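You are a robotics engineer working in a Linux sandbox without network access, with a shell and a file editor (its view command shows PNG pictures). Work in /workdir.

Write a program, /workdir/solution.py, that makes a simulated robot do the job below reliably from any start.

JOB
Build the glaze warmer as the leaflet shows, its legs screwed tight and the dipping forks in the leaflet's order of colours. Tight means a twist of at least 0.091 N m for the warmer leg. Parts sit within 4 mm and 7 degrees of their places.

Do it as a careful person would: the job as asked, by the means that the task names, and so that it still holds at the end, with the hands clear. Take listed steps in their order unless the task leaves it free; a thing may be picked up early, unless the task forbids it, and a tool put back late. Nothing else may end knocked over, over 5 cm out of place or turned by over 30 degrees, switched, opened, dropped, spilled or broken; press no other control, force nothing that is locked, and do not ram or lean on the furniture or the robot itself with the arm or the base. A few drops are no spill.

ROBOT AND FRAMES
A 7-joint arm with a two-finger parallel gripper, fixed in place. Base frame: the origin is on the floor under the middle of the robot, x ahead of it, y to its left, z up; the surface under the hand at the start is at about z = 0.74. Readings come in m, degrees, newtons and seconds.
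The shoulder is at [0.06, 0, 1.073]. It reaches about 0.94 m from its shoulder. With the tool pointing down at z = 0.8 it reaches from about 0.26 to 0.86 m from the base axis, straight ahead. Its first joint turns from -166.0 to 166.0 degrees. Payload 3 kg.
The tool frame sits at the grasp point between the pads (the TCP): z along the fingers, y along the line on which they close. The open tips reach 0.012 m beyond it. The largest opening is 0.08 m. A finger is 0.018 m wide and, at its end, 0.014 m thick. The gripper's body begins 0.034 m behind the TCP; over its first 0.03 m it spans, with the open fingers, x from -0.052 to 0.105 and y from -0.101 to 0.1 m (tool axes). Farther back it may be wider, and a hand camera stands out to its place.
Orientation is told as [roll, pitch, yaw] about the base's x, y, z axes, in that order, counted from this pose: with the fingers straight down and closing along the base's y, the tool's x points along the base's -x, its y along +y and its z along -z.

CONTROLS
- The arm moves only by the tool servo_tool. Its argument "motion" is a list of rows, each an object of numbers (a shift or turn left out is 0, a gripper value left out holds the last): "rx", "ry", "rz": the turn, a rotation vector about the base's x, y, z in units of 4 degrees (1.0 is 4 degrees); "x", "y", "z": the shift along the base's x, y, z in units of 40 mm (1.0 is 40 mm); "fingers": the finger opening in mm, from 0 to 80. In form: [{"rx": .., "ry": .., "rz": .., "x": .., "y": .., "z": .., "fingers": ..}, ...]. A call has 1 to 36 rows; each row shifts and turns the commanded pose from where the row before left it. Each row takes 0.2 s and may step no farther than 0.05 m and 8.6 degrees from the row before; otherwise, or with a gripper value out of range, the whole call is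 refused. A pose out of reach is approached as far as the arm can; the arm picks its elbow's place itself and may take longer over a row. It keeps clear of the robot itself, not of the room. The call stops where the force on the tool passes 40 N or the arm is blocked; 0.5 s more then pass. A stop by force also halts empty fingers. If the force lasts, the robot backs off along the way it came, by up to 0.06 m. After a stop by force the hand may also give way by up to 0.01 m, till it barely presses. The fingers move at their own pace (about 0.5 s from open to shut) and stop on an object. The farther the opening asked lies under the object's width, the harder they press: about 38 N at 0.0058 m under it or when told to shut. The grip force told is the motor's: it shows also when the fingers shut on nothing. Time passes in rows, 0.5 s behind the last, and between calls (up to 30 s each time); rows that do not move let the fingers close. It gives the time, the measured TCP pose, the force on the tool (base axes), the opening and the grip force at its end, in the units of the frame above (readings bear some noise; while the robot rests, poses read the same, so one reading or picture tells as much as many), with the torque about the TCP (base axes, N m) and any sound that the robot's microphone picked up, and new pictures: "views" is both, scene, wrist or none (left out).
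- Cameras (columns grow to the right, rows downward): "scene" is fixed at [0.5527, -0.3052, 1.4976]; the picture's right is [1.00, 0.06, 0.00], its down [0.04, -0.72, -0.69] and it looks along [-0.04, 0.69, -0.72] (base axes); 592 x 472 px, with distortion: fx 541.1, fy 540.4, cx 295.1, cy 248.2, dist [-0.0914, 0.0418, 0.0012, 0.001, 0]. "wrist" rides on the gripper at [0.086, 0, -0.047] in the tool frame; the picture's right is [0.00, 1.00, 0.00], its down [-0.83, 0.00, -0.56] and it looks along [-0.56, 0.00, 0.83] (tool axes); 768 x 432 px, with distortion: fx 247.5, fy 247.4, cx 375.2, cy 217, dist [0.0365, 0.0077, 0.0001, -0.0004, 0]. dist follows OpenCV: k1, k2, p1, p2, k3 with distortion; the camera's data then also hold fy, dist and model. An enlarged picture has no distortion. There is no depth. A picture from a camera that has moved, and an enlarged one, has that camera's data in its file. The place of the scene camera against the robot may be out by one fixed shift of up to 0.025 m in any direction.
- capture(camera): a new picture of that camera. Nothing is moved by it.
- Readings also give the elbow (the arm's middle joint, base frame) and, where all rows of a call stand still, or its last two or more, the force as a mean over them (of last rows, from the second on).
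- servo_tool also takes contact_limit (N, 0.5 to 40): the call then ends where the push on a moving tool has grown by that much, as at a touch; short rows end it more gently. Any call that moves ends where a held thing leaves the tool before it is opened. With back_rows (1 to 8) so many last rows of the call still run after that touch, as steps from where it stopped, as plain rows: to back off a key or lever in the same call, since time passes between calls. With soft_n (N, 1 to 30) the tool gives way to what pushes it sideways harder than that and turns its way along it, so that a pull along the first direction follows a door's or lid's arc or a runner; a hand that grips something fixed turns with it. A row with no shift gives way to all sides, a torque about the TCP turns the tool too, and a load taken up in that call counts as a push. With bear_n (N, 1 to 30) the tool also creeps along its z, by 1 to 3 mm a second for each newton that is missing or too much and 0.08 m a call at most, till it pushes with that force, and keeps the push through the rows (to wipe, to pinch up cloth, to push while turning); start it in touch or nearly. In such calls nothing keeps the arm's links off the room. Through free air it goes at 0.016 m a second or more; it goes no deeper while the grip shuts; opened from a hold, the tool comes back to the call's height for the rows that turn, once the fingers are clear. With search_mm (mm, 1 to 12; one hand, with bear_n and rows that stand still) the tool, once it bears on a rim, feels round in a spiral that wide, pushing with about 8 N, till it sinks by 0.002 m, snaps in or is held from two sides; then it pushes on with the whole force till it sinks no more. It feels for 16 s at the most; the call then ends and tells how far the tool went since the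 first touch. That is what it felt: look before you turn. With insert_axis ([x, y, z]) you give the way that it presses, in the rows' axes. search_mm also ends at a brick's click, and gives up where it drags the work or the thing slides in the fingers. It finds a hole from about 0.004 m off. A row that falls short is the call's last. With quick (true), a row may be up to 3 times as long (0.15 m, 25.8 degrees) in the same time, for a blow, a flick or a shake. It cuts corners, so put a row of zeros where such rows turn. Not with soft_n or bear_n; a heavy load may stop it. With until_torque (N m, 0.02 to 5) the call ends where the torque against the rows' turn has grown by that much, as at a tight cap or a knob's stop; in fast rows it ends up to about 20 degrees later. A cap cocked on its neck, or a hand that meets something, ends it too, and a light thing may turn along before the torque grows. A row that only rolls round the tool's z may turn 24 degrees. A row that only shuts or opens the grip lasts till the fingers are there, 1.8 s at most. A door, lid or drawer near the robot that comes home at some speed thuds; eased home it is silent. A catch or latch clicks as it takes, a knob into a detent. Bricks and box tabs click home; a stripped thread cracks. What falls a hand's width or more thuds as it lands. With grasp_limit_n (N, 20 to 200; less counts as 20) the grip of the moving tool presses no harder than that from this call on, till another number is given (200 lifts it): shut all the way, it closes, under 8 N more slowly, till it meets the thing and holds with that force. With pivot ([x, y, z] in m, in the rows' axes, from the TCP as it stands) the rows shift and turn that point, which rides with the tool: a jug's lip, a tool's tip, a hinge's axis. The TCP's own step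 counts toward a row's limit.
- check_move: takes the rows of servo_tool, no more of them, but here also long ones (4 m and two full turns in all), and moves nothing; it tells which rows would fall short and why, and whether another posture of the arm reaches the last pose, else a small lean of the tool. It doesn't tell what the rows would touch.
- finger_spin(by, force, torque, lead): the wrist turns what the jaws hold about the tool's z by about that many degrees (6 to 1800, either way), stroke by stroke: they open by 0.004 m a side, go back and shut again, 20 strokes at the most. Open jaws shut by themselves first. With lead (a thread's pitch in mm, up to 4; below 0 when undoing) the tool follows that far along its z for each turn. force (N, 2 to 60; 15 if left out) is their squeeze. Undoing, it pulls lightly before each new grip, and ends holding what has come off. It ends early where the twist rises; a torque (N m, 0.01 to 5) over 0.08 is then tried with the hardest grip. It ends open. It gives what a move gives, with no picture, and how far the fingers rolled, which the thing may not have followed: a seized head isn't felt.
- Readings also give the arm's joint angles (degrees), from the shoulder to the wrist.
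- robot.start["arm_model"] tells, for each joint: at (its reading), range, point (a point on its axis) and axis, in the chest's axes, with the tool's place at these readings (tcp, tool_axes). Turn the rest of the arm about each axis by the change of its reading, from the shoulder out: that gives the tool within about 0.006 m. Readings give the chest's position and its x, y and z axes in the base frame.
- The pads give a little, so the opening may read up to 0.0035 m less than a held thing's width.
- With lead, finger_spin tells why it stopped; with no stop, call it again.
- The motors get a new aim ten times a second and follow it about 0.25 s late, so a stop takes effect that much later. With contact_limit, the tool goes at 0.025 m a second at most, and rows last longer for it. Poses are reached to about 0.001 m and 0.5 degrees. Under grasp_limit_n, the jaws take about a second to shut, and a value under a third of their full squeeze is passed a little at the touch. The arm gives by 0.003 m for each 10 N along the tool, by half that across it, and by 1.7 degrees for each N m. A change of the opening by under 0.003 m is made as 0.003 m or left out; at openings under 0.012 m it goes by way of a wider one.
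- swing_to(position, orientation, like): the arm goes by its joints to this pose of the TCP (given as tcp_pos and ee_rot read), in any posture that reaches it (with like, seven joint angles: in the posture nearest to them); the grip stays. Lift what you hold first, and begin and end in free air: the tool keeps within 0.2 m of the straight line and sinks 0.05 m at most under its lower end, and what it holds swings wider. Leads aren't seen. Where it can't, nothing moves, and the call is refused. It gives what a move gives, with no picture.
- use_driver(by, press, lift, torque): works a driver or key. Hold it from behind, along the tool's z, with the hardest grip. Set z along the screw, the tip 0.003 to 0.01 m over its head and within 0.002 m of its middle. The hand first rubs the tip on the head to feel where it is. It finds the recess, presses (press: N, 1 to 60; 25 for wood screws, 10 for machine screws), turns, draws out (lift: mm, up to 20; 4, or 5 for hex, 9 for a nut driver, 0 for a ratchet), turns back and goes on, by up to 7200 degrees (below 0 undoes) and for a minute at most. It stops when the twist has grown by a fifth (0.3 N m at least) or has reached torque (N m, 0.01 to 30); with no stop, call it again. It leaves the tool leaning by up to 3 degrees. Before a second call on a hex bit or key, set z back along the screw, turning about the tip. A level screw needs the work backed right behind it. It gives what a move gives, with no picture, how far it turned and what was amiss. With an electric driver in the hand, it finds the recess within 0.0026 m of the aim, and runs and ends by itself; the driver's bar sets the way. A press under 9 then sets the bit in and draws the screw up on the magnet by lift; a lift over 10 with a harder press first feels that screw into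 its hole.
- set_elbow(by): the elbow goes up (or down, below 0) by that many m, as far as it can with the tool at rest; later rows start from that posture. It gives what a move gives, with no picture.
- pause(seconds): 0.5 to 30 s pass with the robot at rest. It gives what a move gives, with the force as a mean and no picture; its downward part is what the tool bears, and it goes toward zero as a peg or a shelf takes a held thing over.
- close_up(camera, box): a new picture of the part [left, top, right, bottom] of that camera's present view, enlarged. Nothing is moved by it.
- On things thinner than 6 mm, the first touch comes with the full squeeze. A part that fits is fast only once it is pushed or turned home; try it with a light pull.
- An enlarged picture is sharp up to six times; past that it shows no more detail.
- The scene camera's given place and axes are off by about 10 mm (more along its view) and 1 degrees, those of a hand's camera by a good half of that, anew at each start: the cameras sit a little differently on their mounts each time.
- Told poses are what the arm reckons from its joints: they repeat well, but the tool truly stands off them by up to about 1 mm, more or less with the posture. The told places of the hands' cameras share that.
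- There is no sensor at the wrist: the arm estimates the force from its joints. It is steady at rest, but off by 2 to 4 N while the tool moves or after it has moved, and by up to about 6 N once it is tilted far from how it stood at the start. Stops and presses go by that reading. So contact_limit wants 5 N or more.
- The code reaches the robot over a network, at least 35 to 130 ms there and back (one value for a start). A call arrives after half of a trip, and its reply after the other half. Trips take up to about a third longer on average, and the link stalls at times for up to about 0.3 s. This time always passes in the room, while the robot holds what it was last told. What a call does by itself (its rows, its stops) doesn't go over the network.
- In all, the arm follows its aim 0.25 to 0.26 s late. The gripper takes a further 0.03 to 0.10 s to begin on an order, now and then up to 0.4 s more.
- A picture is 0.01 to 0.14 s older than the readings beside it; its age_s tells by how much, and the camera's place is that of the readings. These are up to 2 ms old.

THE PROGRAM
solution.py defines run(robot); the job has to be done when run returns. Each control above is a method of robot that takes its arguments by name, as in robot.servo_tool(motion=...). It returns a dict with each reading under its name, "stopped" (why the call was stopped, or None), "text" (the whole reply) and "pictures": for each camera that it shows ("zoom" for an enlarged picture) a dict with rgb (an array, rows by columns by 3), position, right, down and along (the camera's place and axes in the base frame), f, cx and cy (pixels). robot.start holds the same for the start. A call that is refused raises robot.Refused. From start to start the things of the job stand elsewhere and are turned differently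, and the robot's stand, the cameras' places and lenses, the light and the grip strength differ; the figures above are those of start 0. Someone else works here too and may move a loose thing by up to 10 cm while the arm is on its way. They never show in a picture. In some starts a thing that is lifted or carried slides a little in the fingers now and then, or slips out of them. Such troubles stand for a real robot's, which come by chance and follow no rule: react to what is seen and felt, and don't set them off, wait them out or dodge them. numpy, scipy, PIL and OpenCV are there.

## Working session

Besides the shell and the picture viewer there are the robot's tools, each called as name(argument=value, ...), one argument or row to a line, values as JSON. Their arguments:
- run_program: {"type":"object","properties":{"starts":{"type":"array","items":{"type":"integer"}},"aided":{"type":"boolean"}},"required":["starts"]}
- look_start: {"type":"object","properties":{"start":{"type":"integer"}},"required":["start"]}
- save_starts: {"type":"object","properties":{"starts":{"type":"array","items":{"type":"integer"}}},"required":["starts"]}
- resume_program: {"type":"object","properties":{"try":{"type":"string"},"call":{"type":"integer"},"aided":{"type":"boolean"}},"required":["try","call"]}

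Start 0 reads:
clock: 0.0
tcp_pos: [0.414, 0.3459, 1.0477]
ee_rot: [-0.1, 0.1, -0.2]
force: [0.0, 0.0, 0.0]
torque: [0.0, 0.0, 0.0]
gripper_width: 0.0801
finger_force: 0.1
joint angles: [44.4, -7.4, 0.0, 130.7, 0.0, 56.8, 44.5]
elbow: [0.0889, 0.029, 1.3969]
chest position: [-0.0, 0.0, 1.0729]
chest axes: [[1.0, 0.0, 0.0], [0.0, 1.0, 0.0], [0.0, 0.0, 1.0]]
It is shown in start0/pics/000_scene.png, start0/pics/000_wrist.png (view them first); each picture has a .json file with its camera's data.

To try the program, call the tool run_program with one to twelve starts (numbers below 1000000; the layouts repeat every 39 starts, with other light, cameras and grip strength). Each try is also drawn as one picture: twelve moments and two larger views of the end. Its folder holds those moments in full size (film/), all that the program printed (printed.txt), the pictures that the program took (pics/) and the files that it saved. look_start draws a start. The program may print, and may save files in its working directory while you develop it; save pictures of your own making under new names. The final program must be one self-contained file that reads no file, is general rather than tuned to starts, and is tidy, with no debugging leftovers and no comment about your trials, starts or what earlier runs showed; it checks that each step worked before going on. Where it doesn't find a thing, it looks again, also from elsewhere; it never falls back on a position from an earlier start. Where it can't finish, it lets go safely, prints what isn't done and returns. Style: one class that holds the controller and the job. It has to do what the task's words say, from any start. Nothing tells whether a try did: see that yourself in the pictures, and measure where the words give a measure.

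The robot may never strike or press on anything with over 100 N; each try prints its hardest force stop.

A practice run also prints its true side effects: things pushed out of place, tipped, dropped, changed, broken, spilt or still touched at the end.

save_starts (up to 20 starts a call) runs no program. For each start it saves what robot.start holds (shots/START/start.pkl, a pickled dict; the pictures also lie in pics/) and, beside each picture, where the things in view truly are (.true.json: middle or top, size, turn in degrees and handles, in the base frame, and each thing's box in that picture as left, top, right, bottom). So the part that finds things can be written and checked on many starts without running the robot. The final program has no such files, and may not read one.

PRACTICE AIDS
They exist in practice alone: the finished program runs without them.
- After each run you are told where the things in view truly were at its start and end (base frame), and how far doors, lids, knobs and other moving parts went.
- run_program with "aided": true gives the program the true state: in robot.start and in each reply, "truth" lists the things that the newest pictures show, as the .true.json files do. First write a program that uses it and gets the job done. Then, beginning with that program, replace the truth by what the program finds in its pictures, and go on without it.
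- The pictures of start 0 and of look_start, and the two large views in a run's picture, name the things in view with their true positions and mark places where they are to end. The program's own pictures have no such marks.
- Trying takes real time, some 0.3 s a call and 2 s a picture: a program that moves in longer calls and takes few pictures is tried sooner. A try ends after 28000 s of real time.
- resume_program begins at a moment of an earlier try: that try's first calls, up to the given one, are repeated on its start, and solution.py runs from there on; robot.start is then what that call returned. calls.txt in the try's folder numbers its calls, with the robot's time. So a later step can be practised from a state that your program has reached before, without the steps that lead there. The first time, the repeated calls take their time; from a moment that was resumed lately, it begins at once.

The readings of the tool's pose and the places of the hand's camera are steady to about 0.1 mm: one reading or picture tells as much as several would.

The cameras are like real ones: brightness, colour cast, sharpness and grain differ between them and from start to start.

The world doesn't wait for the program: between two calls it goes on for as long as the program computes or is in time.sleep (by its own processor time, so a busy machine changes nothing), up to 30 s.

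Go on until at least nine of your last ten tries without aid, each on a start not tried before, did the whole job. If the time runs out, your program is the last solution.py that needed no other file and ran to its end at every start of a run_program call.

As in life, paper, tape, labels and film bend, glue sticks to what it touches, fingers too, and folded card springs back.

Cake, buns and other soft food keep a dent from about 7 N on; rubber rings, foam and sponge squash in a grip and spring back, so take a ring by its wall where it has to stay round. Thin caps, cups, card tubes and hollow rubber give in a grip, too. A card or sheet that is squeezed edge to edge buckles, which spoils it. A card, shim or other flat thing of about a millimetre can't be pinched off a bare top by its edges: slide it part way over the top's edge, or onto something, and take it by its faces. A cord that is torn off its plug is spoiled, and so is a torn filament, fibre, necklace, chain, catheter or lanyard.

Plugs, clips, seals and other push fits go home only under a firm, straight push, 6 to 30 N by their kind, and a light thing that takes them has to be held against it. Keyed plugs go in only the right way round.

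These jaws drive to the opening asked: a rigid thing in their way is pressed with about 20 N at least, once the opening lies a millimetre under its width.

```bash
cd /workdir; ls -laR . | head -50; cat start0/pics/*.json; nproc; python3 -V; python3 -c "import cv2, scipy, numpy; print(cv2.__version__, scipy.__version__, numpy.__version__)"
```

```text
.:
total 16
drwxr-xr-x  4 agent agent 4096 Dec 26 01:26 .
drwxr-xr-x 22 root  root  4096 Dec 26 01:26 ..
drwxr-xr-x  2 agent agent 4096 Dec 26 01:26 pics
drwxr-xr-x  3 agent agent 4096 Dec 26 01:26 start0

./pics:
total 8
drwxr-xr-x 2 agent agent 4096 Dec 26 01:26 .
drwxr-xr-x 4 agent agent 4096 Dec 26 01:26 ..

./start0:
total 12
drwxr-xr-x 3 agent agent 4096 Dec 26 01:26 .
drwxr-xr-x 4 agent agent 4096 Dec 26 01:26 ..
drwxr-xr-x 2 agent agent 4096 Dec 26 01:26 pics

./start0/pics:
total 976
drwxr-xr-x 2 agent agent   4096 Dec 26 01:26 .
drwxr-xr-x 3 agent agent   4096 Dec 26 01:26 ..
-rw-r--r-- 1 agent agent    274 Jan  1  1970 000_scene.json
-rw-r--r-- 1 agent agent 464513 Jan  1  1970 000_scene.png
-rw-r--r-- 1 agent agent    275 Jan  1  1970 000_wrist.json
-rw-r--r-- 1 agent agent 512356 Jan  1  1970 000_wrist.png
{"position": [0.5527, -0.3052, 1.4976], "right": [0.9983, 0.0584, 0.0], "down": [0.0422, -0.721, -0.6916], "along": [-0.0404, 0.6904, -0.7223], "f": 541.1, "cx": 295.1, "cy": 248.2, "fy": 540.4, "dist": [-0.0914, 0.0418, 0.0012, 0.001, 0], "model": "radial", "age_s": 0.122}{"position": [0.3273, 0.3462, 1.0945], "right": [0.0023, 1.0, -0.0023], "down": [0.8273, -0.0007, 0.5618], "along": [0.5618, -0.0032, -0.8273], "f": 247.5, "cx": 375.2, "cy": 217.0, "fy": 247.4, "dist": [0.0365, 0.0077, 0.0001, -0.0004, 0], "model": "radial", "age_s": 0.104}2
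Python 3.13.15
4.12.0 1.16.1 2.3.5
```

View /workdir/start0/pics/000_scene.png

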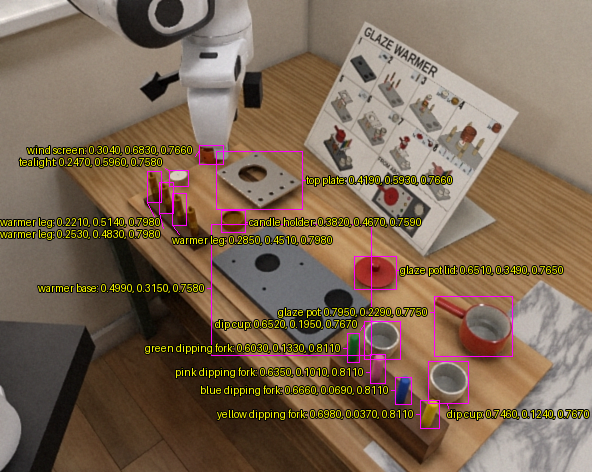

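View /workdir/start0/pics/000_wrist.png

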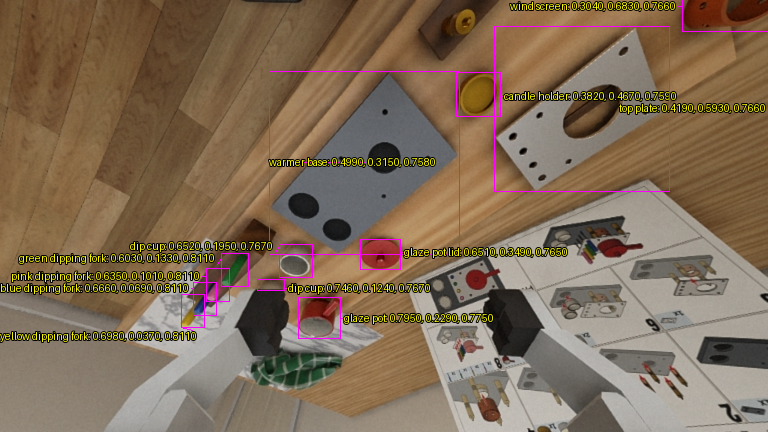

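save_starts(
  starts=[0,1,2,3,4,5,6,7,8,9,10,11,12,13,14,15,16,17,18,19],
)

```text
shots/0: start.pkl, pics/000_scene.true.json, pics/000_wrist.true.json
shots/1: start.pkl, pics/000_scene.true.json, pics/000_wrist.true.json
shots/2: start.pkl, pics/000_scene.true.json, pics/000_wrist.true.json
shots/3: start.pkl, pics/000_scene.true.json, pics/000_wrist.true.json
shots/4: start.pkl, pics/000_scene.true.json, pics/000_wrist.true.json
shots/5: start.pkl, pics/000_scene.true.json, pics/000_wrist.true.json
shots/6: start.pkl, pics/000_scene.true.json, pics/000_wrist.true.json
shots/7: start.pkl, pics/000_scene.true.json, pics/000_wrist.true.json
shots/8: start.pkl, pics/000_scene.true.json, pics/000_wrist.true.json
shots/9: start.pkl, pics/000_scene.true.json, pics/000_wrist.true.json
shots/10: start.pkl, pics/000_scene.true.json, pics/000_wrist.true.json
shots/11: start.pkl, pics/000_scene.true.json, pics/000_wrist.true.json
shots/12: start.pkl, pics/000_scene.true.json, pics/000_wrist.true.json
shots/13: start.pkl, pics/000_scene.true.json, pics/000_wrist.true.json
shots/14: start.pkl, pics/000_scene.true.json, pics/000_wrist.true.json
shots/15: start.pkl, pics/000_scene.true.json, pics/000_wrist.true.json
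shots/16: start.pkl, pics/000_scene.true.json, pics/000_wrist.true.json
shots/17: start.pkl, pics/000_scene.true.json, pics/000_wrist.true.json
shots/18: start.pkl, pics/000_scene.true.json, pics/000_wrist.true.json
shots/19: start.pkl, pics/000_scene.true.json, pics/000_wrist.true.json
```

look_start(
  start=1,
)

```text
clock: 0.0
tcp_pos: [0.1588, 0.4058, 1.0822]
ee_rot: [0.0, 0.0, 0.0]
force: [0.0, 0.0, 0.0]
torque: [0.0, 0.0, 0.0]
gripper_width: 0.0801
finger_force: 0.1
joint angles: [75.0, -23.2, 1.2, 141.1, 0.6, 62.1, 75.8]
elbow: [0.0459, -0.0469, 1.396]
chest position: [-0.0, 0.0001, 1.073]
chest axes: [[1.0, 0.0, 0.0], [0.0, 1.0, 0.0], [0.0, 0.0, 1.0]]
pictures: runs/002_start1/pics/000_scene.png, runs/002_start1/pics/000_wrist.png
```

```bash
cd /workdir; cat shots/0/pics/000_scene.true.json; echo; python3 -c "
import pickle
s=pickle.load(open('shots/0/start.pkl','rb'))
for k,v in s.items():
    if k=='pictures':
        for c,p in v.items():
            print(c,{a:(b if a!='rgb' else b.shape) for a,b in p.items()})
    else: print(k,v)
"; ls shots/0/pics
```

```text
{"time_s": 0.0, "things": [{"name": "warmer base", "centre": [0.499, 0.315, 0.758], "size": [0.26, 0.14, 0.016], "yaw": -45.0, "tilt": 0, "foot_top_z": [0.75, 0.766], "box": [211, 224, 371, 355]}, {"name": "candle holder", "centre": [0.382, 0.467, 0.759], "size": [0.045, 0.045, 0.018], "yaw": -45.0, "tilt": 0, "foot_top_z": [0.75, 0.768], "box": [221, 210, 245, 232]}, {"name": "tealight", "centre": [0.247, 0.596, 0.758], "size": [0.038, 0.038, 0.016], "yaw": 162.0, "tilt": 0, "foot_top_z": [0.75, 0.766], "box": [169, 170, 188, 186]}, {"name": "wind screen", "centre": [0.304, 0.683, 0.766], "size": [0.054, 0.054, 0.032], "yaw": 21.0, "tilt": 0, "foot_top_z": [0.75, 0.782], "box": [199, 145, 223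, 164]}, {"name": "top plate", "centre": [0.419, 0.593, 0.766], "size": [0.15, 0.112, 0.005], "yaw": -45.0, "tilt": 0, "foot_top_z": [0.764, 0.769], "box": [216, 151, 302, 209]}, {"name": "glaze pot", "centre": [0.795, 0.229, 0.775], "size": [0.126, 0.075, 0.05], "yaw": -35.0, "tilt": 0, "foot_top_z": [0.75, 0.8], "box": [434, 296, 512, 356]}, {"name": "glaze pot lid", "centre": [0.651, 0.349, 0.765], "size": [0.074, 0.074, 0.031], "yaw": 73.0, "tilt": 0, "foot_top_z": [0.75, 0.781], "box": [354, 256, 396, 289]}, {"name": "dip cup", "centre": [0.652, 0.195, 0.767], "size": [0.054, 0.054, 0.034], "yaw": -74.0, "tilt": 0, "foot_top_z": [0.75, 0.784], "box": [364, 321, 400, 359]}, {"name": "dip cup", "centre": [0.746, 0.124, 0.767], "size": [0.054, 0.054, 0.034], "yaw": -45.0, "tilt": 0, "foot_top_z": [0.75, 0.784], "box": [428, 361, 468, 403]}, {"name": "blue dipping fork", "centre": [0.666, 0.069, 0.811], "size": [0.014, 0.014, 0.108], "yaw": -45.0, "tilt": 0, "foot_top_z": [0.757, 0.865], "box": [395, 377, 411, 404]}, {"name": "green dipping fork", "centre": [0.603, 0.133, 0.811], "size": [0.014, 0.014, 0.108], "yaw": -45.0, "tilt": 0, "foot_top_z": [0.757, 0.865], "box": [347, 333, 359, 362]}, {"name": "yellow dipping fork", "centre": [0.698, 0.037, 0.811], "size": [0.014, 0.014, 0.108], "yaw": -45.0, "tilt": 0, "foot_top_z": [0.757, 0.865], "box": [420, 400, 439, 428]}, {"name": "pink dipping fork", "centre": [0.635, 0.101, 0.811], "size": [0.014, 0.014, 0.108], "yaw": -45.0, "tilt": 0, "foot_top_z": [0.757, 0.865], "box": [370, 354, 385, 383]}, {"name": "warmer leg", "centre": [0.221, 0.514, 0.798], "size": [0.016, 0.016, 0.077], "yaw": -45.0, "tilt": 0, "foot_top_z": [0.76, 0.837], "box": [147, 171, 161, 202]}, {"name": "warmer leg", "centre": [0.253, 0.483, 0.798],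 "size": [0.016, 0.016, 0.077], "yaw": -45.0, "tilt": 0, "foot_top_z": [0.76, 0.837], "box": [159, 182, 173, 213]}, {"name": "warmer leg", "centre": [0.285, 0.451, 0.798], "size": [0.016, 0.016, 0.077], "yaw": -45.0, "tilt": 0, "foot_top_z": [0.76, 0.837], "box": [172, 193, 186, 225]}]}
stopped None
text clock: 0.0
tcp_pos: [0.414, 0.3459, 1.0477]
ee_rot: [-0.1, 0.1, -0.2]
force: [0.0, 0.0, 0.0]
torque: [0.0, 0.0, 0.0]
gripper_width: 0.0801
finger_force: 0.1
joint angles: [44.4, -7.4, 0.0, 130.7, 0.0, 56.8, 44.5]
elbow: [0.0889, 0.029, 1.3969]
chest position: [-0.0, 0.0, 1.0729]
chest axes: [[1.0, 0.0, 0.0], [0.0, 1.0, 0.0], [0.0, 0.0, 1.0]]
clock 0.0
tcp_pos [0.414, 0.3459, 1.0477]
ee_rot [-0.1, 0.1, -0.2]
force [0.0, 0.0, 0.0]
torque [0.0, 0.0, 0.0]
gripper_width 0.0801
finger_force 0.1
joint angles [44.4, -7.4, 0.0, 130.7, 0.0, 56.8, 44.5]
elbow [0.0889, 0.029, 1.3969]
chest position [-0.0, 0.0, 1.0729]
chest axes [[1.0, 0.0, 0.0], [0.0, 1.0, 0.0], [0.0, 0.0, 1.0]]
scene {'position': array([ 0.5527, -0.3052,  1.4976]), 'right': array([0.9983, 0.0584, 0.    ]), 'down': array([ 0.0422, -0.721 , -0.6916]), 'along': array([-0.0404,  0.6904, -0.7223]), 'f': 541.1, 'cx': 295.1, 'cy': 248.2, 'fy': 540.4, 'dist': array([-0.0914,  0.0418,  0.0012,  0.001 ,  0.    ]), 'model': 'radial', 'age_s': 0.122, 'rgb': (472, 592, 3)}
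wrist {'position': array([0.3273, 0.3462, 1.0945]), 'right': array([ 0.0023,  1.    , -0.0023]), 'down': array([ 8.273e-01, -7.000e-04,  5.618e-01]), 'along': array([ 0.5618, -0.0032, -0.8273]), 'f': 247.5, 'cx': 375.2, 'cy': 217.0, 'fy': 247.4, 'dist': array([ 0.0365,  0.0077,  0.0001, -0.0004,  0.    ]), 'model': 'radial', 'age_s': 0.104, 'rgb': (432, 768, 3)}
arm_model {'at': [44.38, -7.4, -0.04, 130.74, -0.02, 56.75, 44.5], 'range': [[-164.0, 164.0], [-99.0, 99.0], [-164.0, 164.0], [6.0, 174.0], [-164.0, 164.0], [-33.0, 179.0], [-209.0, 119.0]], 'point': [[0.06, 0.0, 0.0], [0.06, 0.0, 0.0], [0.0309, -0.0285, 0.3134], [0.0894, 0.0287, 0.324], [0.3513, 0.2846, 0.1818], [0.3513, 0.2846, 0.1818], [0.4141, 0.346, 0.0747]], 'axis': [[0.0, 0.0, 1.0], [-0.6994, 0.7147, 0.0], [-0.092, -0.0901, 0.9917], [-0.6989, 0.7152, 0.0001], [0.5974, 0.5839, -0.5497], [-0.6991, 0.7151, -0.0003], [-0.001, -0.0014, -1.0]], 'slides': [False, False, False, False, False, False, False], 'tcp': [0.414, 0.3459, -0.0253], 'tool_axes': [[-1.0, 0.0026, 0.001], [0.0026, 1.0, -0.0014], [-0.001, -0.0014, -1.0]]}
000_scene.json
000_scene.png
000_scene.true.json
000_wrist.json
000_wrist.png
000_wrist.true.json
```

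save_starts(
  starts=[20,21,22,23,24,25,26,27,28,29,30,31,32,33,34,35,36,37,38],
)

```text
shots/20: start.pkl, pics/000_scene.true.json, pics/000_wrist.true.json
shots/21: start.pkl, pics/000_scene.true.json, pics/000_wrist.true.json
shots/22: start.pkl, pics/000_scene.true.json, pics/000_wrist.true.json
shots/23: start.pkl, pics/000_scene.true.json, pics/000_wrist.true.json
shots/24: start.pkl, pics/000_scene.true.json, pics/000_wrist.true.json
shots/25: start.pkl, pics/000_scene.true.json, pics/000_wrist.true.json
shots/26: start.pkl, pics/000_scene.true.json, pics/000_wrist.true.json
shots/27: start.pkl, pics/000_scene.true.json, pics/000_wrist.true.json
shots/28: start.pkl, pics/000_scene.true.json, pics/000_wrist.true.json
shots/29: start.pkl, pics/000_scene.true.json, pics/000_wrist.true.json
shots/30: start.pkl, pics/000_scene.true.json, pics/000_wrist.true.json
shots/31: start.pkl, pics/000_scene.true.json, pics/000_wrist.true.json
shots/32: start.pkl, pics/000_scene.true.json, pics/000_wrist.true.json
shots/33: start.pkl, pics/000_scene.true.json, pics/000_wrist.true.json
shots/34: start.pkl, pics/000_scene.true.json, pics/000_wrist.true.json
shots/35: start.pkl, pics/000_scene.true.json, pics/000_wrist.true.json
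shots/36: start.pkl, pics/000_scene.true.json, pics/000_wrist.true.json
shots/37: start.pkl, pics/000_scene.true.json, pics/000_wrist.true.json
shots/38: start.pkl, pics/000_scene.true.json, pics/000_wrist.true.json
```

View /workdir/runs/002_start1/pics/000_scene.png

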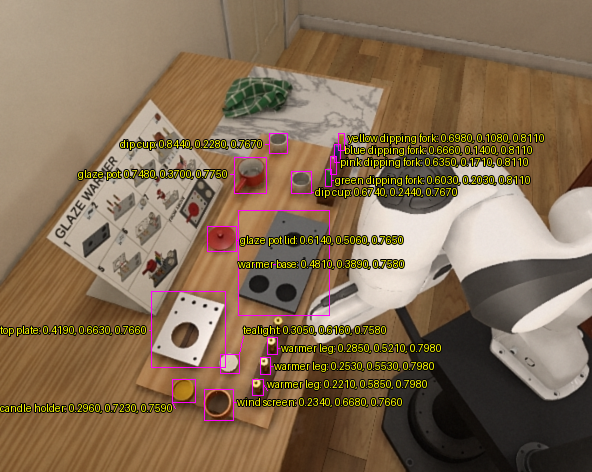

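```bash
cd /workdir; mkdir -p dev; cat > dev/mont.py <<'E'
import pickle,numpy as np,cv2,sys
for cam in ('scene','wrist'):
  for b in range(0,39,12 if cam=='scene' else 15):
    ims=[]
    for i in range(b,min(39,b+(12 if cam=='scene' else 15))):
        s=pickle.load(open(f'shots/{i}/start.pkl','rb'))
        im=s['pictures'][cam]['rgb'][:,:,::-1].copy()
        im=cv2.resize(im,(500,400) if cam=='scene' else (640,360))
        cv2.putText(im,str(i),(5,25),0,0.9,(0,255,255),2)
        ims.append(im)
    n=4 if cam=='scene' else 3
    while len(ims)%n: ims.append(ims[0]*0)
    cv2.imwrite(f'dev/m_{cam}_{b}.png',np.vstack([np.hstack(ims[j:j+n]) for j in range(0,len(ims),n)]))
E
python3 dev/mont.py; python3 - <<'E'
import pickle,json,numpy as np
for i in range(39):
    s=pickle.load(open(f'/workdir/shots/{i}/start.pkl','rb'))
    T={}
    for c in ('scene','wrist'):
        for t in json.load(open(f'/workdir/shots/{i}/pics/000_{c}.true.json'))['things']:
            T[(t['name'],tuple(t['centre']))]=t
    b=[t for t in T.values() if t['name']=='warmer base']
    p=s['pictures']
    print(i,s['tcp_pos'],s['ee_rot'],len(T),b and (b[0]['centre'],b[0]['yaw'],b[0]['size']),p['scene']['position'],p['scene']['rgb'].shape,round(p['scene']['f']),p['wrist']['rgb'].shape,p['wrist']['f'])
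E
```

```text
0 [0.414, 0.3459, 1.0477] [-0.1, 0.1, -0.2] 16 ([0.499, 0.315, 0.758], -45.0, [0.26, 0.14, 0.016]) [ 0.5527 -0.3052  1.4976] (472, 592, 3) 541 (432, 768, 3) 247.5
1 [0.1588, 0.4058, 1.0822] [0.0, 0.0, 0.0] 16 ([0.481, 0.389, 0.758], 132.0, [0.26, 0.14, 0.016]) [-0.0101  0.6086  1.6498] (472, 592, 3) 426 (432, 768, 3) 247.5
2 [0.4143, 0.0807, 1.0832] [0.0, 0.0, 0.0] 16 ([0.53, 0.343, 0.758], -48.0, [0.26, 0.14, 0.016]) [0.0285 0.5918 1.5909] (472, 592, 3) 426 (432, 768, 3) 247.5
3 [0.4673, 0.1314, 0.9989] [0.0, -0.1, 0.0] 16 ([0.534, 0.35, 0.758], -45.0, [0.26, 0.14, 0.016]) [ 0.8855 -0.1844  1.491 ] (472, 592, 3) 462 (432, 768, 3) 247.5
4 [0.0101, 0.4051, 1.0993] [0.0, 0.0, 0.0] 16 ([0.357, 0.385, 0.758], -45.0, [0.26, 0.14, 0.016]) [ 0.5106 -0.1548  1.6343] (472, 592, 3) 453 (432, 768, 3) 247.5
5 [0.3894, 0.2894, 1.0276] [0.0, 0.0, 0.0] 16 ([0.465, 0.403, 0.758], -38.0, [0.26, 0.14, 0.016]) [ 0.7313 -0.1089  1.5564] (472, 592, 3) 479 (432, 768, 3) 247.5
6 [0.5288, -0.0064, 1.0263] [0.0, 0.0, 0.3] 16 ([0.463, 0.35, 0.758], -45.0, [0.26, 0.14, 0.016]) [-0.2721  0.5227  1.4562] (472, 592, 3) 482 (432, 768, 3) 247.5
7 [0.3993, 0.2764, 1.0491] [0.2, -0.2, 0.1] 16 ([0.625, 0.02, 0.758], -90.0, [0.26, 0.14, 0.016]) [ 0.0121 -0.5854  1.7999] (472, 592, 3) 596 (432, 768, 3) 247.5
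8 [0.3724, 0.164, 1.095] [0.0, 0.0, 0.1] 16 ([0.463, 0.353, 0.758], -43.0, [0.26, 0.14, 0.016]) [ 0.8742 -0.5945  1.5948] (472, 592, 3) 596 (432, 768, 3) 247.5
9 [0.453, 0.1735, 1.0442] [0.0, 0.0, 0.0] 16 ([0.472, 0.415, 0.758], 135.0, [0.26, 0.14, 0.016]) [ 0.9523 -0.1388  1.3656] (472, 592, 3) 503 (432, 768, 3) 247.5
10 [0.3983, 0.3932, 1.0101] [-0.1, 0.0, 0.1] 16 ([0.493, 0.325, 0.758], -45.0, [0.26, 0.14, 0.016]) [ 0.4446 -0.9112  1.9381] (472, 592, 3) 596 (432, 768, 3) 247.5
11 [0.1311, 0.4142, 1.0641] [0.0, 0.0, 0.0] 16 ([0.561, 0.381, 0.758], -46.0, [0.26, 0.14, 0.016]) [-5.0000e-04  5.9480e-01  1.6476e+00] (472, 592, 3) 422 (432, 768, 3) 247.5
12 [0.3935, 0.2837, 1.0413] [0.0, 0.0, 0.0] 16 ([0.499, 0.456, 0.758], -45.0, [0.26, 0.14, 0.016]) [ 0.9263 -0.4433  1.6077] (472, 592, 3) 596 (432, 768, 3) 247.5
13 [0.455, 0.0731, 1.0451] [0.0, 0.1, 0.1] 16 ([0.492, 0.388, 0.758], -44.0, [0.26, 0.14, 0.016]) [ 0.6948 -0.1664  1.593 ] (472, 592, 3) 496 (432, 768, 3) 247.5
14 [0.3299, 0.3715, 1.0601] [0.0, 0.0, 0.0] 16 ([0.499, 0.315, 0.758], -45.0, [0.26, 0.14, 0.016]) [ 0.5861 -0.4145  1.41  ] (472, 592, 3) 567 (432, 768, 3) 247.5
15 [0.0716, 0.4191, 1.0525] [-0.1, 0.0, 0.1] 16 ([0.387, 0.348, 0.758], -46.0, [0.26, 0.14, 0.016]) [ 0.6002 -0.3896  1.4644] (472, 592, 3) 522 (432, 768, 3) 247.5
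16 [0.3988, 0.2355, 1.0434] [0.0, 0.0, 0.0] 16 ([0.428, 0.385, 0.758], -45.0, [0.26, 0.14, 0.016]) [-0.222   0.4682  1.5417] (472, 592, 3) 535 (432, 768, 3) 247.5
17 [0.2211, 0.3854, 1.0705] [0.0, 0.0, 0.0] 16 ([0.381, 0.423, 0.758], -44.0, [0.26, 0.14, 0.016]) [ 0.4975 -0.3011  1.4392] (472, 592, 3) 492 (432, 768, 3) 247.5
18 [0.136, 0.4015, 1.0591] [0.0, 0.0, 0.0] 16 ([0.454, 0.336, 0.758], -46.0, [0.26, 0.14, 0.016]) [ 0.4955 -0.3285  1.5586] (472, 592, 3) 489 (432, 768, 3) 247.5
19 [0.558, -0.0399, 1.0263] [0.0, 0.0, 0.0] 16 ([0.499, 0.385, 0.758], -45.0, [0.26, 0.14, 0.016]) [-0.3195  0.4066  1.887 ] (472, 592, 3) 596 (432, 768, 3) 247.5
20 [0.551, -0.0225, 1.0837] [0.0, 0.2, 0.1] 16 ([0.424, 0.323, 0.758], -46.0, [0.26, 0.14, 0.016]) [-0.1257  0.5672  1.6071] (472, 592, 3) 455 (432, 768, 3) 247.5
21 [0.5265, 0.178, 1.0171] [0.0, 0.0, 0.0] 16 ([0.569, 0.315, 0.758], -45.0, [0.26, 0.14, 0.016]) [-0.045   0.5549  1.5303] (472, 592, 3) 467 (432, 768, 3) 247.5
22 [0.2195, 0.4696, 1.0313] [0.0, 0.0, 0.0] 16 ([0.499, 0.456, 0.758], -45.0, [0.26, 0.14, 0.016]) [ 0.8221 -0.082   1.5231] (472, 592, 3) 466 (432, 768, 3) 247.5
23 [0.1412, 0.5257, 1.0816] [0.1, 0.0, 0.0] 16 ([0.569, 0.315, 0.758], -45.0, [0.26, 0.14, 0.016]) [ 1.078  -0.5712  1.6228] (472, 592, 3) 596 (432, 768, 3) 247.5
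24 [0.0597, 0.3841, 1.0234] [0.0, 0.0, 0.0] 16 ([0.392, 0.421, 0.758], -45.0, [0.26, 0.14, 0.016]) [ 0.4528 -0.5859  1.5879] (472, 592, 3) 596 (432, 768, 3) 247.5
25 [0.4829, 0.25, 1.0275] [0.0, 0.0, 0.0] 16 ([0.418, 0.38, 0.758], -45.0, [0.26, 0.14, 0.016]) [-0.2696  0.4593  1.4979] (472, 592, 3) 470 (432, 768, 3) 247.5
26 [0.23, 0.4503, 1.044] [0.0, 0.0, 0.0] 16 ([0.467, 0.347, 0.758], -46.0, [0.26, 0.14, 0.016]) [ 0.6461 -0.2209  1.5733] (472, 592, 3) 478 (432, 768, 3) 247.5
27 [0.4693, 0.0006, 1.0052] [0.0, 0.0, 0.0] 16 ([0.534, 0.421, 0.758], -45.0, [0.26, 0.14, 0.016]) [-0.1164  0.495   1.5673] (472, 592, 3) 453 (432, 768, 3) 247.5
28 [0.246, 0.476, 1.0474] [0.0, 0.0, 0.0] 16 ([0.458, 0.428, 0.758], -44.0, [0.26, 0.14, 0.016]) [ 0.5317 -0.3341  1.4147] (472, 592, 3) 487 (432, 768, 3) 247.5
29 [0.1897, 0.407, 1.0656] [0.0, 0.0, 0.0] 16 ([0.535, 0.259, 0.758], 136.0, [0.26, 0.14, 0.016]) [ 0.735  -0.6148  1.8105] (472, 592, 3) 596 (432, 768, 3) 247.5
30 [0.2241, 0.4912, 1.0152] [0.0, 0.0, 0.1] 16 ([0.533, 0.272, 0.758], -45.0, [0.26, 0.14, 0.016]) [ 0.6457 -0.3415  1.5834] (472, 592, 3) 504 (432, 768, 3) 247.5
31 [0.5124, 0.219, 1.056] [0.0, 0.0, 0.0] 16 ([0.499, 0.456, 0.758], -45.0, [0.26, 0.14, 0.016]) [-0.2084  0.4822  1.5367] (472, 592, 3) 479 (432, 768, 3) 247.5
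32 [0.5121, 0.0459, 1.0679] [0.0, 0.0, 0.0] 16 ([0.552, 0.375, 0.758], -46.0, [0.26, 0.14, 0.016]) [ 0.8599 -0.161   1.5454] (472, 592, 3) 428 (432, 768, 3) 247.5
33 [0.4053, 0.1234, 1.0557] [0.0, 0.0, -0.1] 16 ([0.499, 0.449, 0.758], -46.0, [0.26, 0.14, 0.016]) [-0.0657  0.6907  1.6073] (472, 592, 3) 450 (432, 768, 3) 247.5
34 [0.3582, 0.4304, 1.0355] [0.0, 0.0, 0.0] 16 ([0.461, 0.348, 0.758], -46.0, [0.26, 0.14, 0.016]) [ 0.486  -0.1556  1.6462] (472, 592, 3) 488 (432, 768, 3) 247.5
35 [0.5161, -0.027, 1.0678] [0.0, 0.0, 0.0] 16 ([0.499, 0.244, 0.758], -45.0, [0.26, 0.14, 0.016]) [-0.279   0.3328  1.3503] (472, 592, 3) 498 (432, 768, 3) 247.5
36 [0.3968, 0.2793, 1.0481] [0.0, 0.0, 0.0] 16 ([0.571, 0.384, 0.758], -47.0, [0.26, 0.14, 0.016]) [0.0522 0.5883 1.6361] (472, 592, 3) 449 (432, 768, 3) 247.5
37 [0.2831, 0.4115, 1.0277] [-0.1, 0.0, 0.0] 16 ([0.561, 0.301, 0.758], -46.0, [0.26, 0.14, 0.016]) [ 0.8378 -0.4161  1.9505] (472, 592, 3) 596 (432, 768, 3) 247.5
38 [0.5026, 0.0138, 1.0024] [-0.1, 0.1, 0.2] 16 ([0.606, 0.354, 0.758], -45.0, [0.26, 0.14, 0.016]) [0.1564 0.6334 1.6165] (472, 592, 3) 400 (432, 768, 3) 247.5
```

View /workdir/dev/m_scene_0.png

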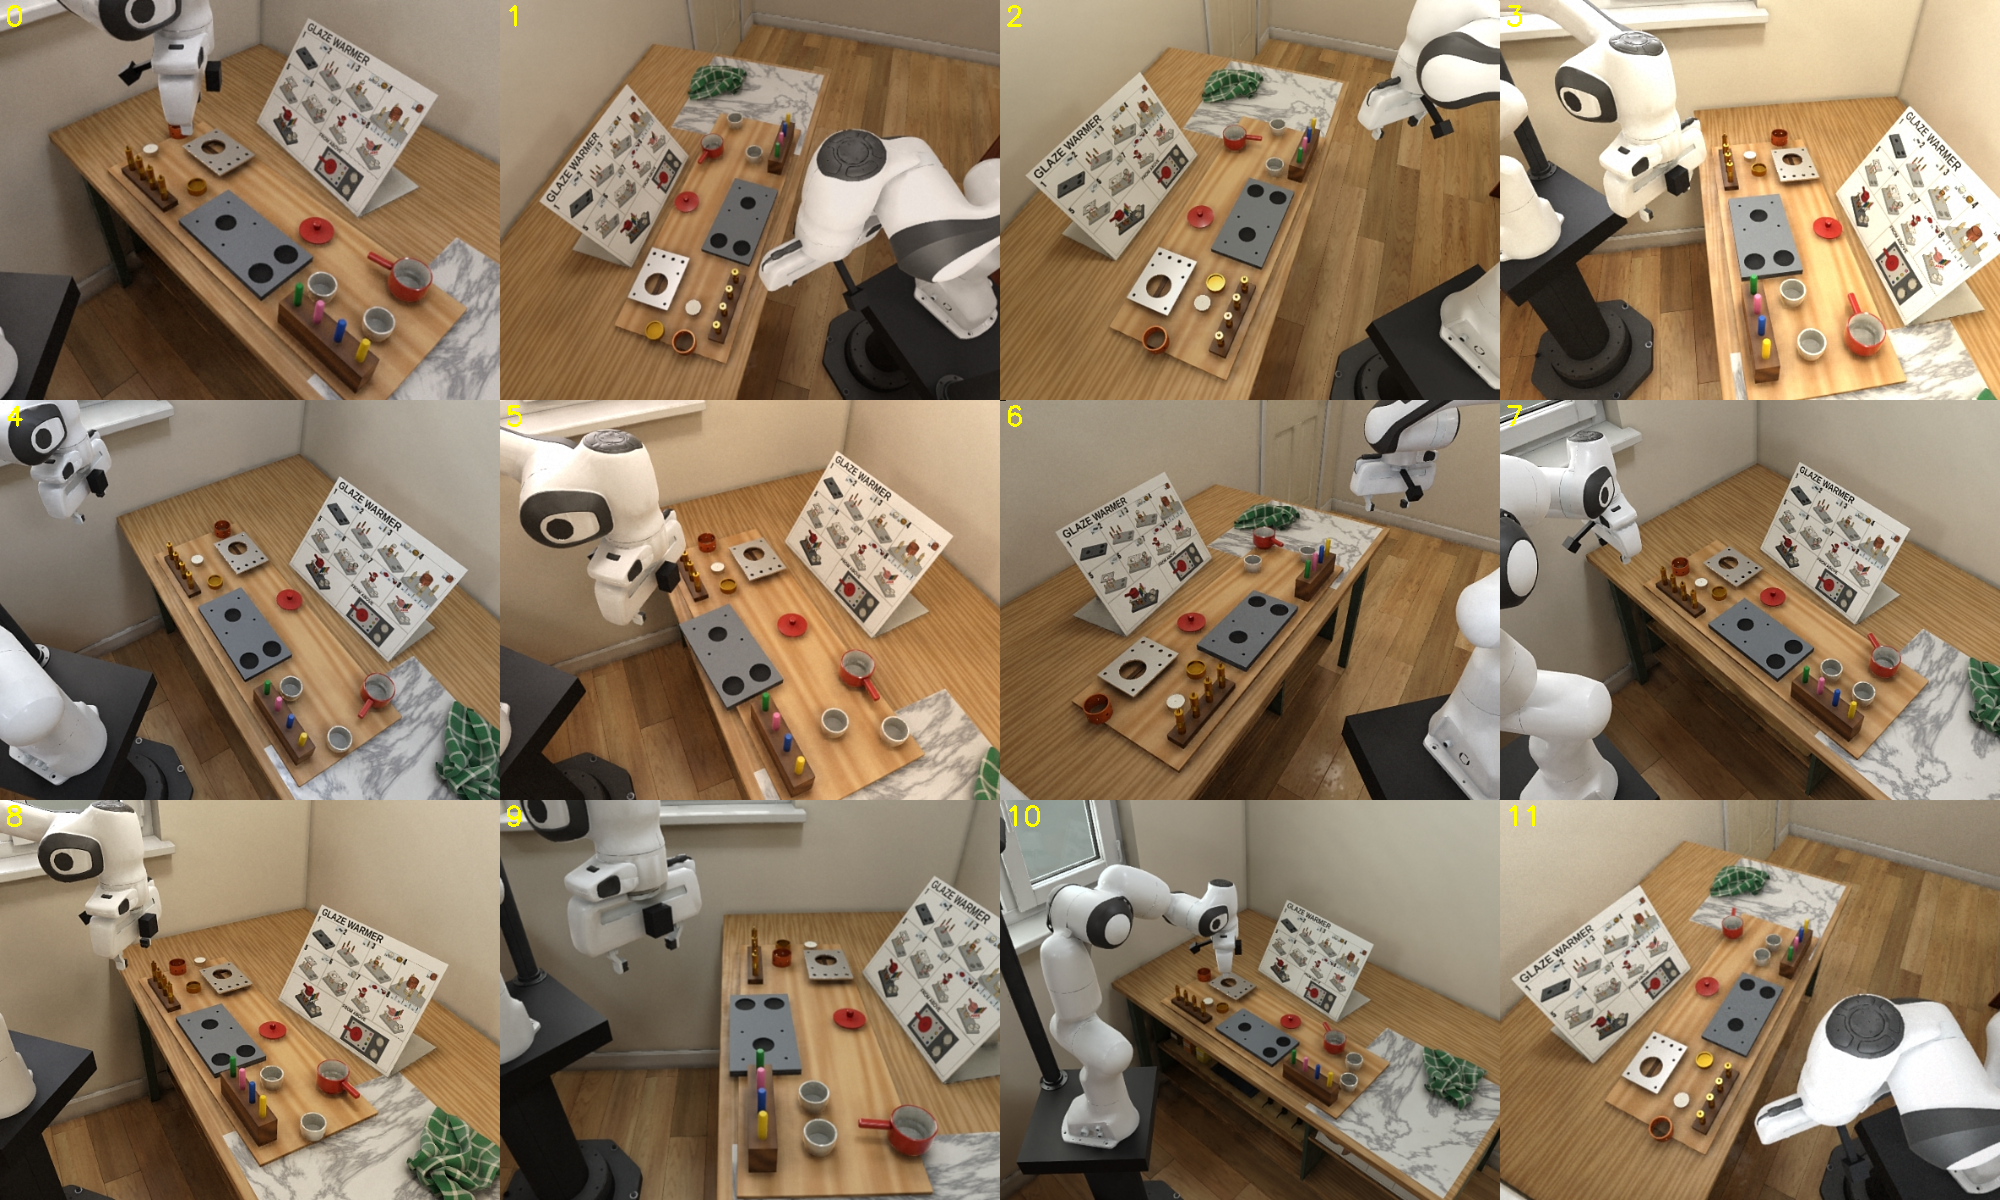

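```bash
cd /workdir; cat > solution.py <<'E'
import numpy as np, cv2
def run(robot):
    print(robot.start.keys())
    print(robot.start.get('truth'))
    r=robot.close_up(camera='scene',box=[300,15,530,260])
    print(r.keys()); print({k:v for k,v in r['pictures']['zoom'].items() if k!='rgb'}, r['pictures']['zoom']['rgb'].shape)
    print(r['text'])
    r=robot.close_up(camera='scene',box=[330,40,430,130])
    r=robot.close_up(camera='scene',box=[410,70,510,170])
    r=robot.close_up(camera='scene',box=[310,90,410,180])
    r=robot.close_up(camera='scene',box=[360,140,470,250])
    r=robot.close_up(camera='scene',box=[130,140,310,260])
    r=robot.close_up(camera='scene',box=[320,280,520,465])
E
```

```text
(no output)
```

run_program(
  starts=[0],
  aided=true,
)

```text
start 0: the program ran to its end; ended at 1 s after 7 calls; force stops 0; side effects: none; picture: runs/004_start0/film.png
truly, at the start (base frame, m): warmer base middle [0.499, 0.315, 0.758], turned -45.0 degrees; candle holder middle [0.382, 0.467, 0.759], turned -45.0 degrees; tealight middle [0.247, 0.596, 0.758], turned 162.0 degrees; wind screen middle [0.304, 0.683, 0.766], turned 21.0 degrees; top plate middle [0.419, 0.593, 0.766], turned -45.0 degrees; glaze pot middle [0.795, 0.229, 0.775], turned -35.0 degrees; glaze pot lid middle [0.651, 0.349, 0.765], turned 73.0 degrees; dip cup middle [0.652, 0.195, 0.767], turned -74.0 degrees; dip cup middle [0.746, 0.124, 0.767], turned -45.0 degrees; blue dipping fork middle [0.666, 0.069, 0.811], turned -45.0 degrees; green dipping fork middle [0.603, 0.133, 0.811], turned -45.0 degrees; yellow dipping fork middle [0.698, 0.037, 0.811], turned -45.0 degrees; pink dipping fork middle [0.635, 0.101, 0.811], turned -45.0 degrees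; warmer leg middle [0.221, 0.514, 0.798], turned -45.0 degrees; warmer leg middle [0.253, 0.483, 0.798], turned -45.0 degrees; warmer leg middle [0.285, 0.451, 0.798], turned -45.0 degrees
truly, at the end (base frame, m): warmer base middle [0.499, 0.315, 0.758], turned -45.0 degrees; candle holder middle [0.382, 0.467, 0.759], turned -45.0 degrees; tealight middle [0.247, 0.596, 0.758], turned 162.0 degrees; wind screen middle [0.304, 0.683, 0.766], turned 21.0 degrees; top plate middle [0.419, 0.593, 0.766], turned -45.0 degrees; glaze pot middle [0.795, 0.229, 0.775], turned -35.0 degrees; glaze pot lid middle [0.651, 0.349, 0.765], turned 73.0 degrees; dip cup middle [0.652, 0.195, 0.767], turned -74.0 degrees; dip cup middle [0.746, 0.124, 0.767], turned -45.0 degrees; blue dipping fork middle [0.666, 0.069, 0.811], turned -45.0 degrees; green dipping fork middle [0.603, 0.133, 0.811], turned -45.0 degrees; yellow dipping fork middle [0.698, 0.037, 0.811], turned -45.0 degrees; pink dipping fork middle [0.635, 0.101, 0.811], turned -45.0 degrees; warmer leg middle [0.221, 0.514, 0.798], turned -45.0 degrees; warmer leg middle [0.253, 0.483, 0.798], turned -45.0 degrees; warmer leg middle [0.285, 0.451, 0.798], turned -45.0 degrees
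.759], 'size': [0.045, 0.045, 0.018], 'yaw': -45.0, 'tilt': 0, 'foot_top_z': [0.75, 0.768]}, {'name': 'tealight', 'centre': [0.247, 0.596, 0.758], 'size': [0.038, 0.038, 0.016], 'yaw': 162.0, 'tilt': 0, 'foot_top_z': [0.75, 0.766]}, {'name': 'wind screen', 'centre': [0.304, 0.683, 0.766], 'size': [0.054, 0.054, 0.032], 'yaw': 21.0, 'tilt': 0, 'foot_top_z': [0.75, 0.782]}, {'name': 'top plate', 'centre': [0.419, 0.593, 0.766], 'size': [0.15, 0.112, 0.005], 'yaw': -45.0, 'tilt': 0, 'foot_top_z': [0.764, 0.769]}, {'name': 'glaze pot', 'centre': [0.795, 0.229, 0.775], 'size': [0.126, 0.075, 0.05], 'yaw': -35.0, 'tilt': 0, 'foot_top_z': [0.75, 0.8]}, {'name': 'glaze pot lid', 'centre': [0.651, 0.349, 0.765], 'size': [0.074, 0.074, 0.031], 'yaw': 73.0, 'tilt': 0, 'foot_top_z': [0.75, 0.781]}, {'name': 'dip cup', 'centre': [0.652, 0.195, 0.767], 'size': [0.054, 0.054, 0.034], 'yaw': -74.0, 'tilt': 0, 'foot_top_z': [0.75, 0.784]}, {'name': 'dip cup', 'centre': [0.746, 0.124, 0.767], 'size': [0.054, 0.054, 0.034], 'yaw': -45.0, 'tilt': 0, 'foot_top_z': [0.75, 0.784]}, {'name': 'blue dipping fork', 'centre': [0.666, 0.069, 0.811], 'size': [0.014, 0.014, 0.108], 'yaw': -45.0, 'tilt': 0, 'foot_top_z': [0.757, 0.865]}, {'name': 'green dipping fork', 'centre': [0.603, 0.133, 0.811], 'size': [0.014, 0.014, 0.108], 'yaw': -45.0, 'tilt': 0, 'foot_top_z': [0.757, 0.865]}, {'name': 'yellow dipping fork', 'centre': [0.698, 0.037, 0.811], 'size': [0.014, 0.014, 0.108], 'yaw': -45.0, 'tilt': 0, 'foot_top_z': [0.757, 0.865]}, {'name': 'pink dipping fork', 'centre': [0.635, 0.101, 0.811], 'size': [0.014, 0.014, 0.108], 'yaw': -45.0, 'tilt': 0, 'foot_top_z': [0.757, 0.865]}, {'name': 'warmer leg', 'centre': [0.221, 0.514, 0.798], 'size': [0.016, 0.016, 0.077], 'yaw': -45.0, 'tilt': 0, 'foot_top_z':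 [0.76, 0.837]}, {'name': 'warmer leg', 'centre': [0.253, 0.483, 0.798], 'size': [0.016, 0.016, 0.077], 'yaw': -45.0, 'tilt': 0, 'foot_top_z': [0.76, 0.837]}, {'name': 'warmer leg', 'centre': [0.285, 0.451, 0.798], 'size': [0.016, 0.016, 0.077], 'yaw': -45.0, 'tilt': 0, 'foot_top_z': [0.76, 0.837]}]
dict_keys(['stopped', 'text', '1.88 times; it has an f, cx and cy of its own', 'truth', 'pictures'])
{'position': array([ 0.5527, -0.3052,  1.4976]), 'right': array([0.9983, 0.0584, 0.    ]), 'down': array([ 0.0422, -0.721 , -0.6916]), 'along': array([-0.0404,  0.6904, -0.7223]), 'f': 1019.1, 'cx': 63.5, 'cy': 453.7, 'age_s': 0.122} (476, 592, 3)
1.88 times; it has an f, cx and cy of its own
```

```bash
cd /workdir; ls runs/004_start0 runs/004_start0/pics; cat runs/004_start0/calls.txt; python3 - <<'E'
import cv2,glob,numpy as np
fs=sorted(glob.glob('runs/004_start0/pics/*zoom*.png'))
ims=[cv2.resize(cv2.imread(f),(660,530)) for f in fs[1:7]]
cv2.imwrite('dev/t.png',np.vstack([np.hstack(ims[:3]),np.hstack(ims[3:])]))
E
```

```text
runs/004_start0:
calls.txt
film
film.png
pics
printed.txt
solution.py

runs/004_start0/pics:
000_scene.json
000_scene.png
000_wrist.json
000_wrist.png
001_zoom.json
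001_zoom.png
002_zoom.json
002_zoom.png
003_zoom.json
003_zoom.png
004_zoom.json
004_zoom.png
005_zoom.json
005_zoom.png
006_zoom.json
006_zoom.png
007_zoom.json
007_zoom.png
1 0.1 s close_up
2 0.2 s close_up
3 0.4 s close_up
4 0.5 s close_up
5 0.7 s close_up
6 0.8 s close_up
7 1.0 s close_up
```

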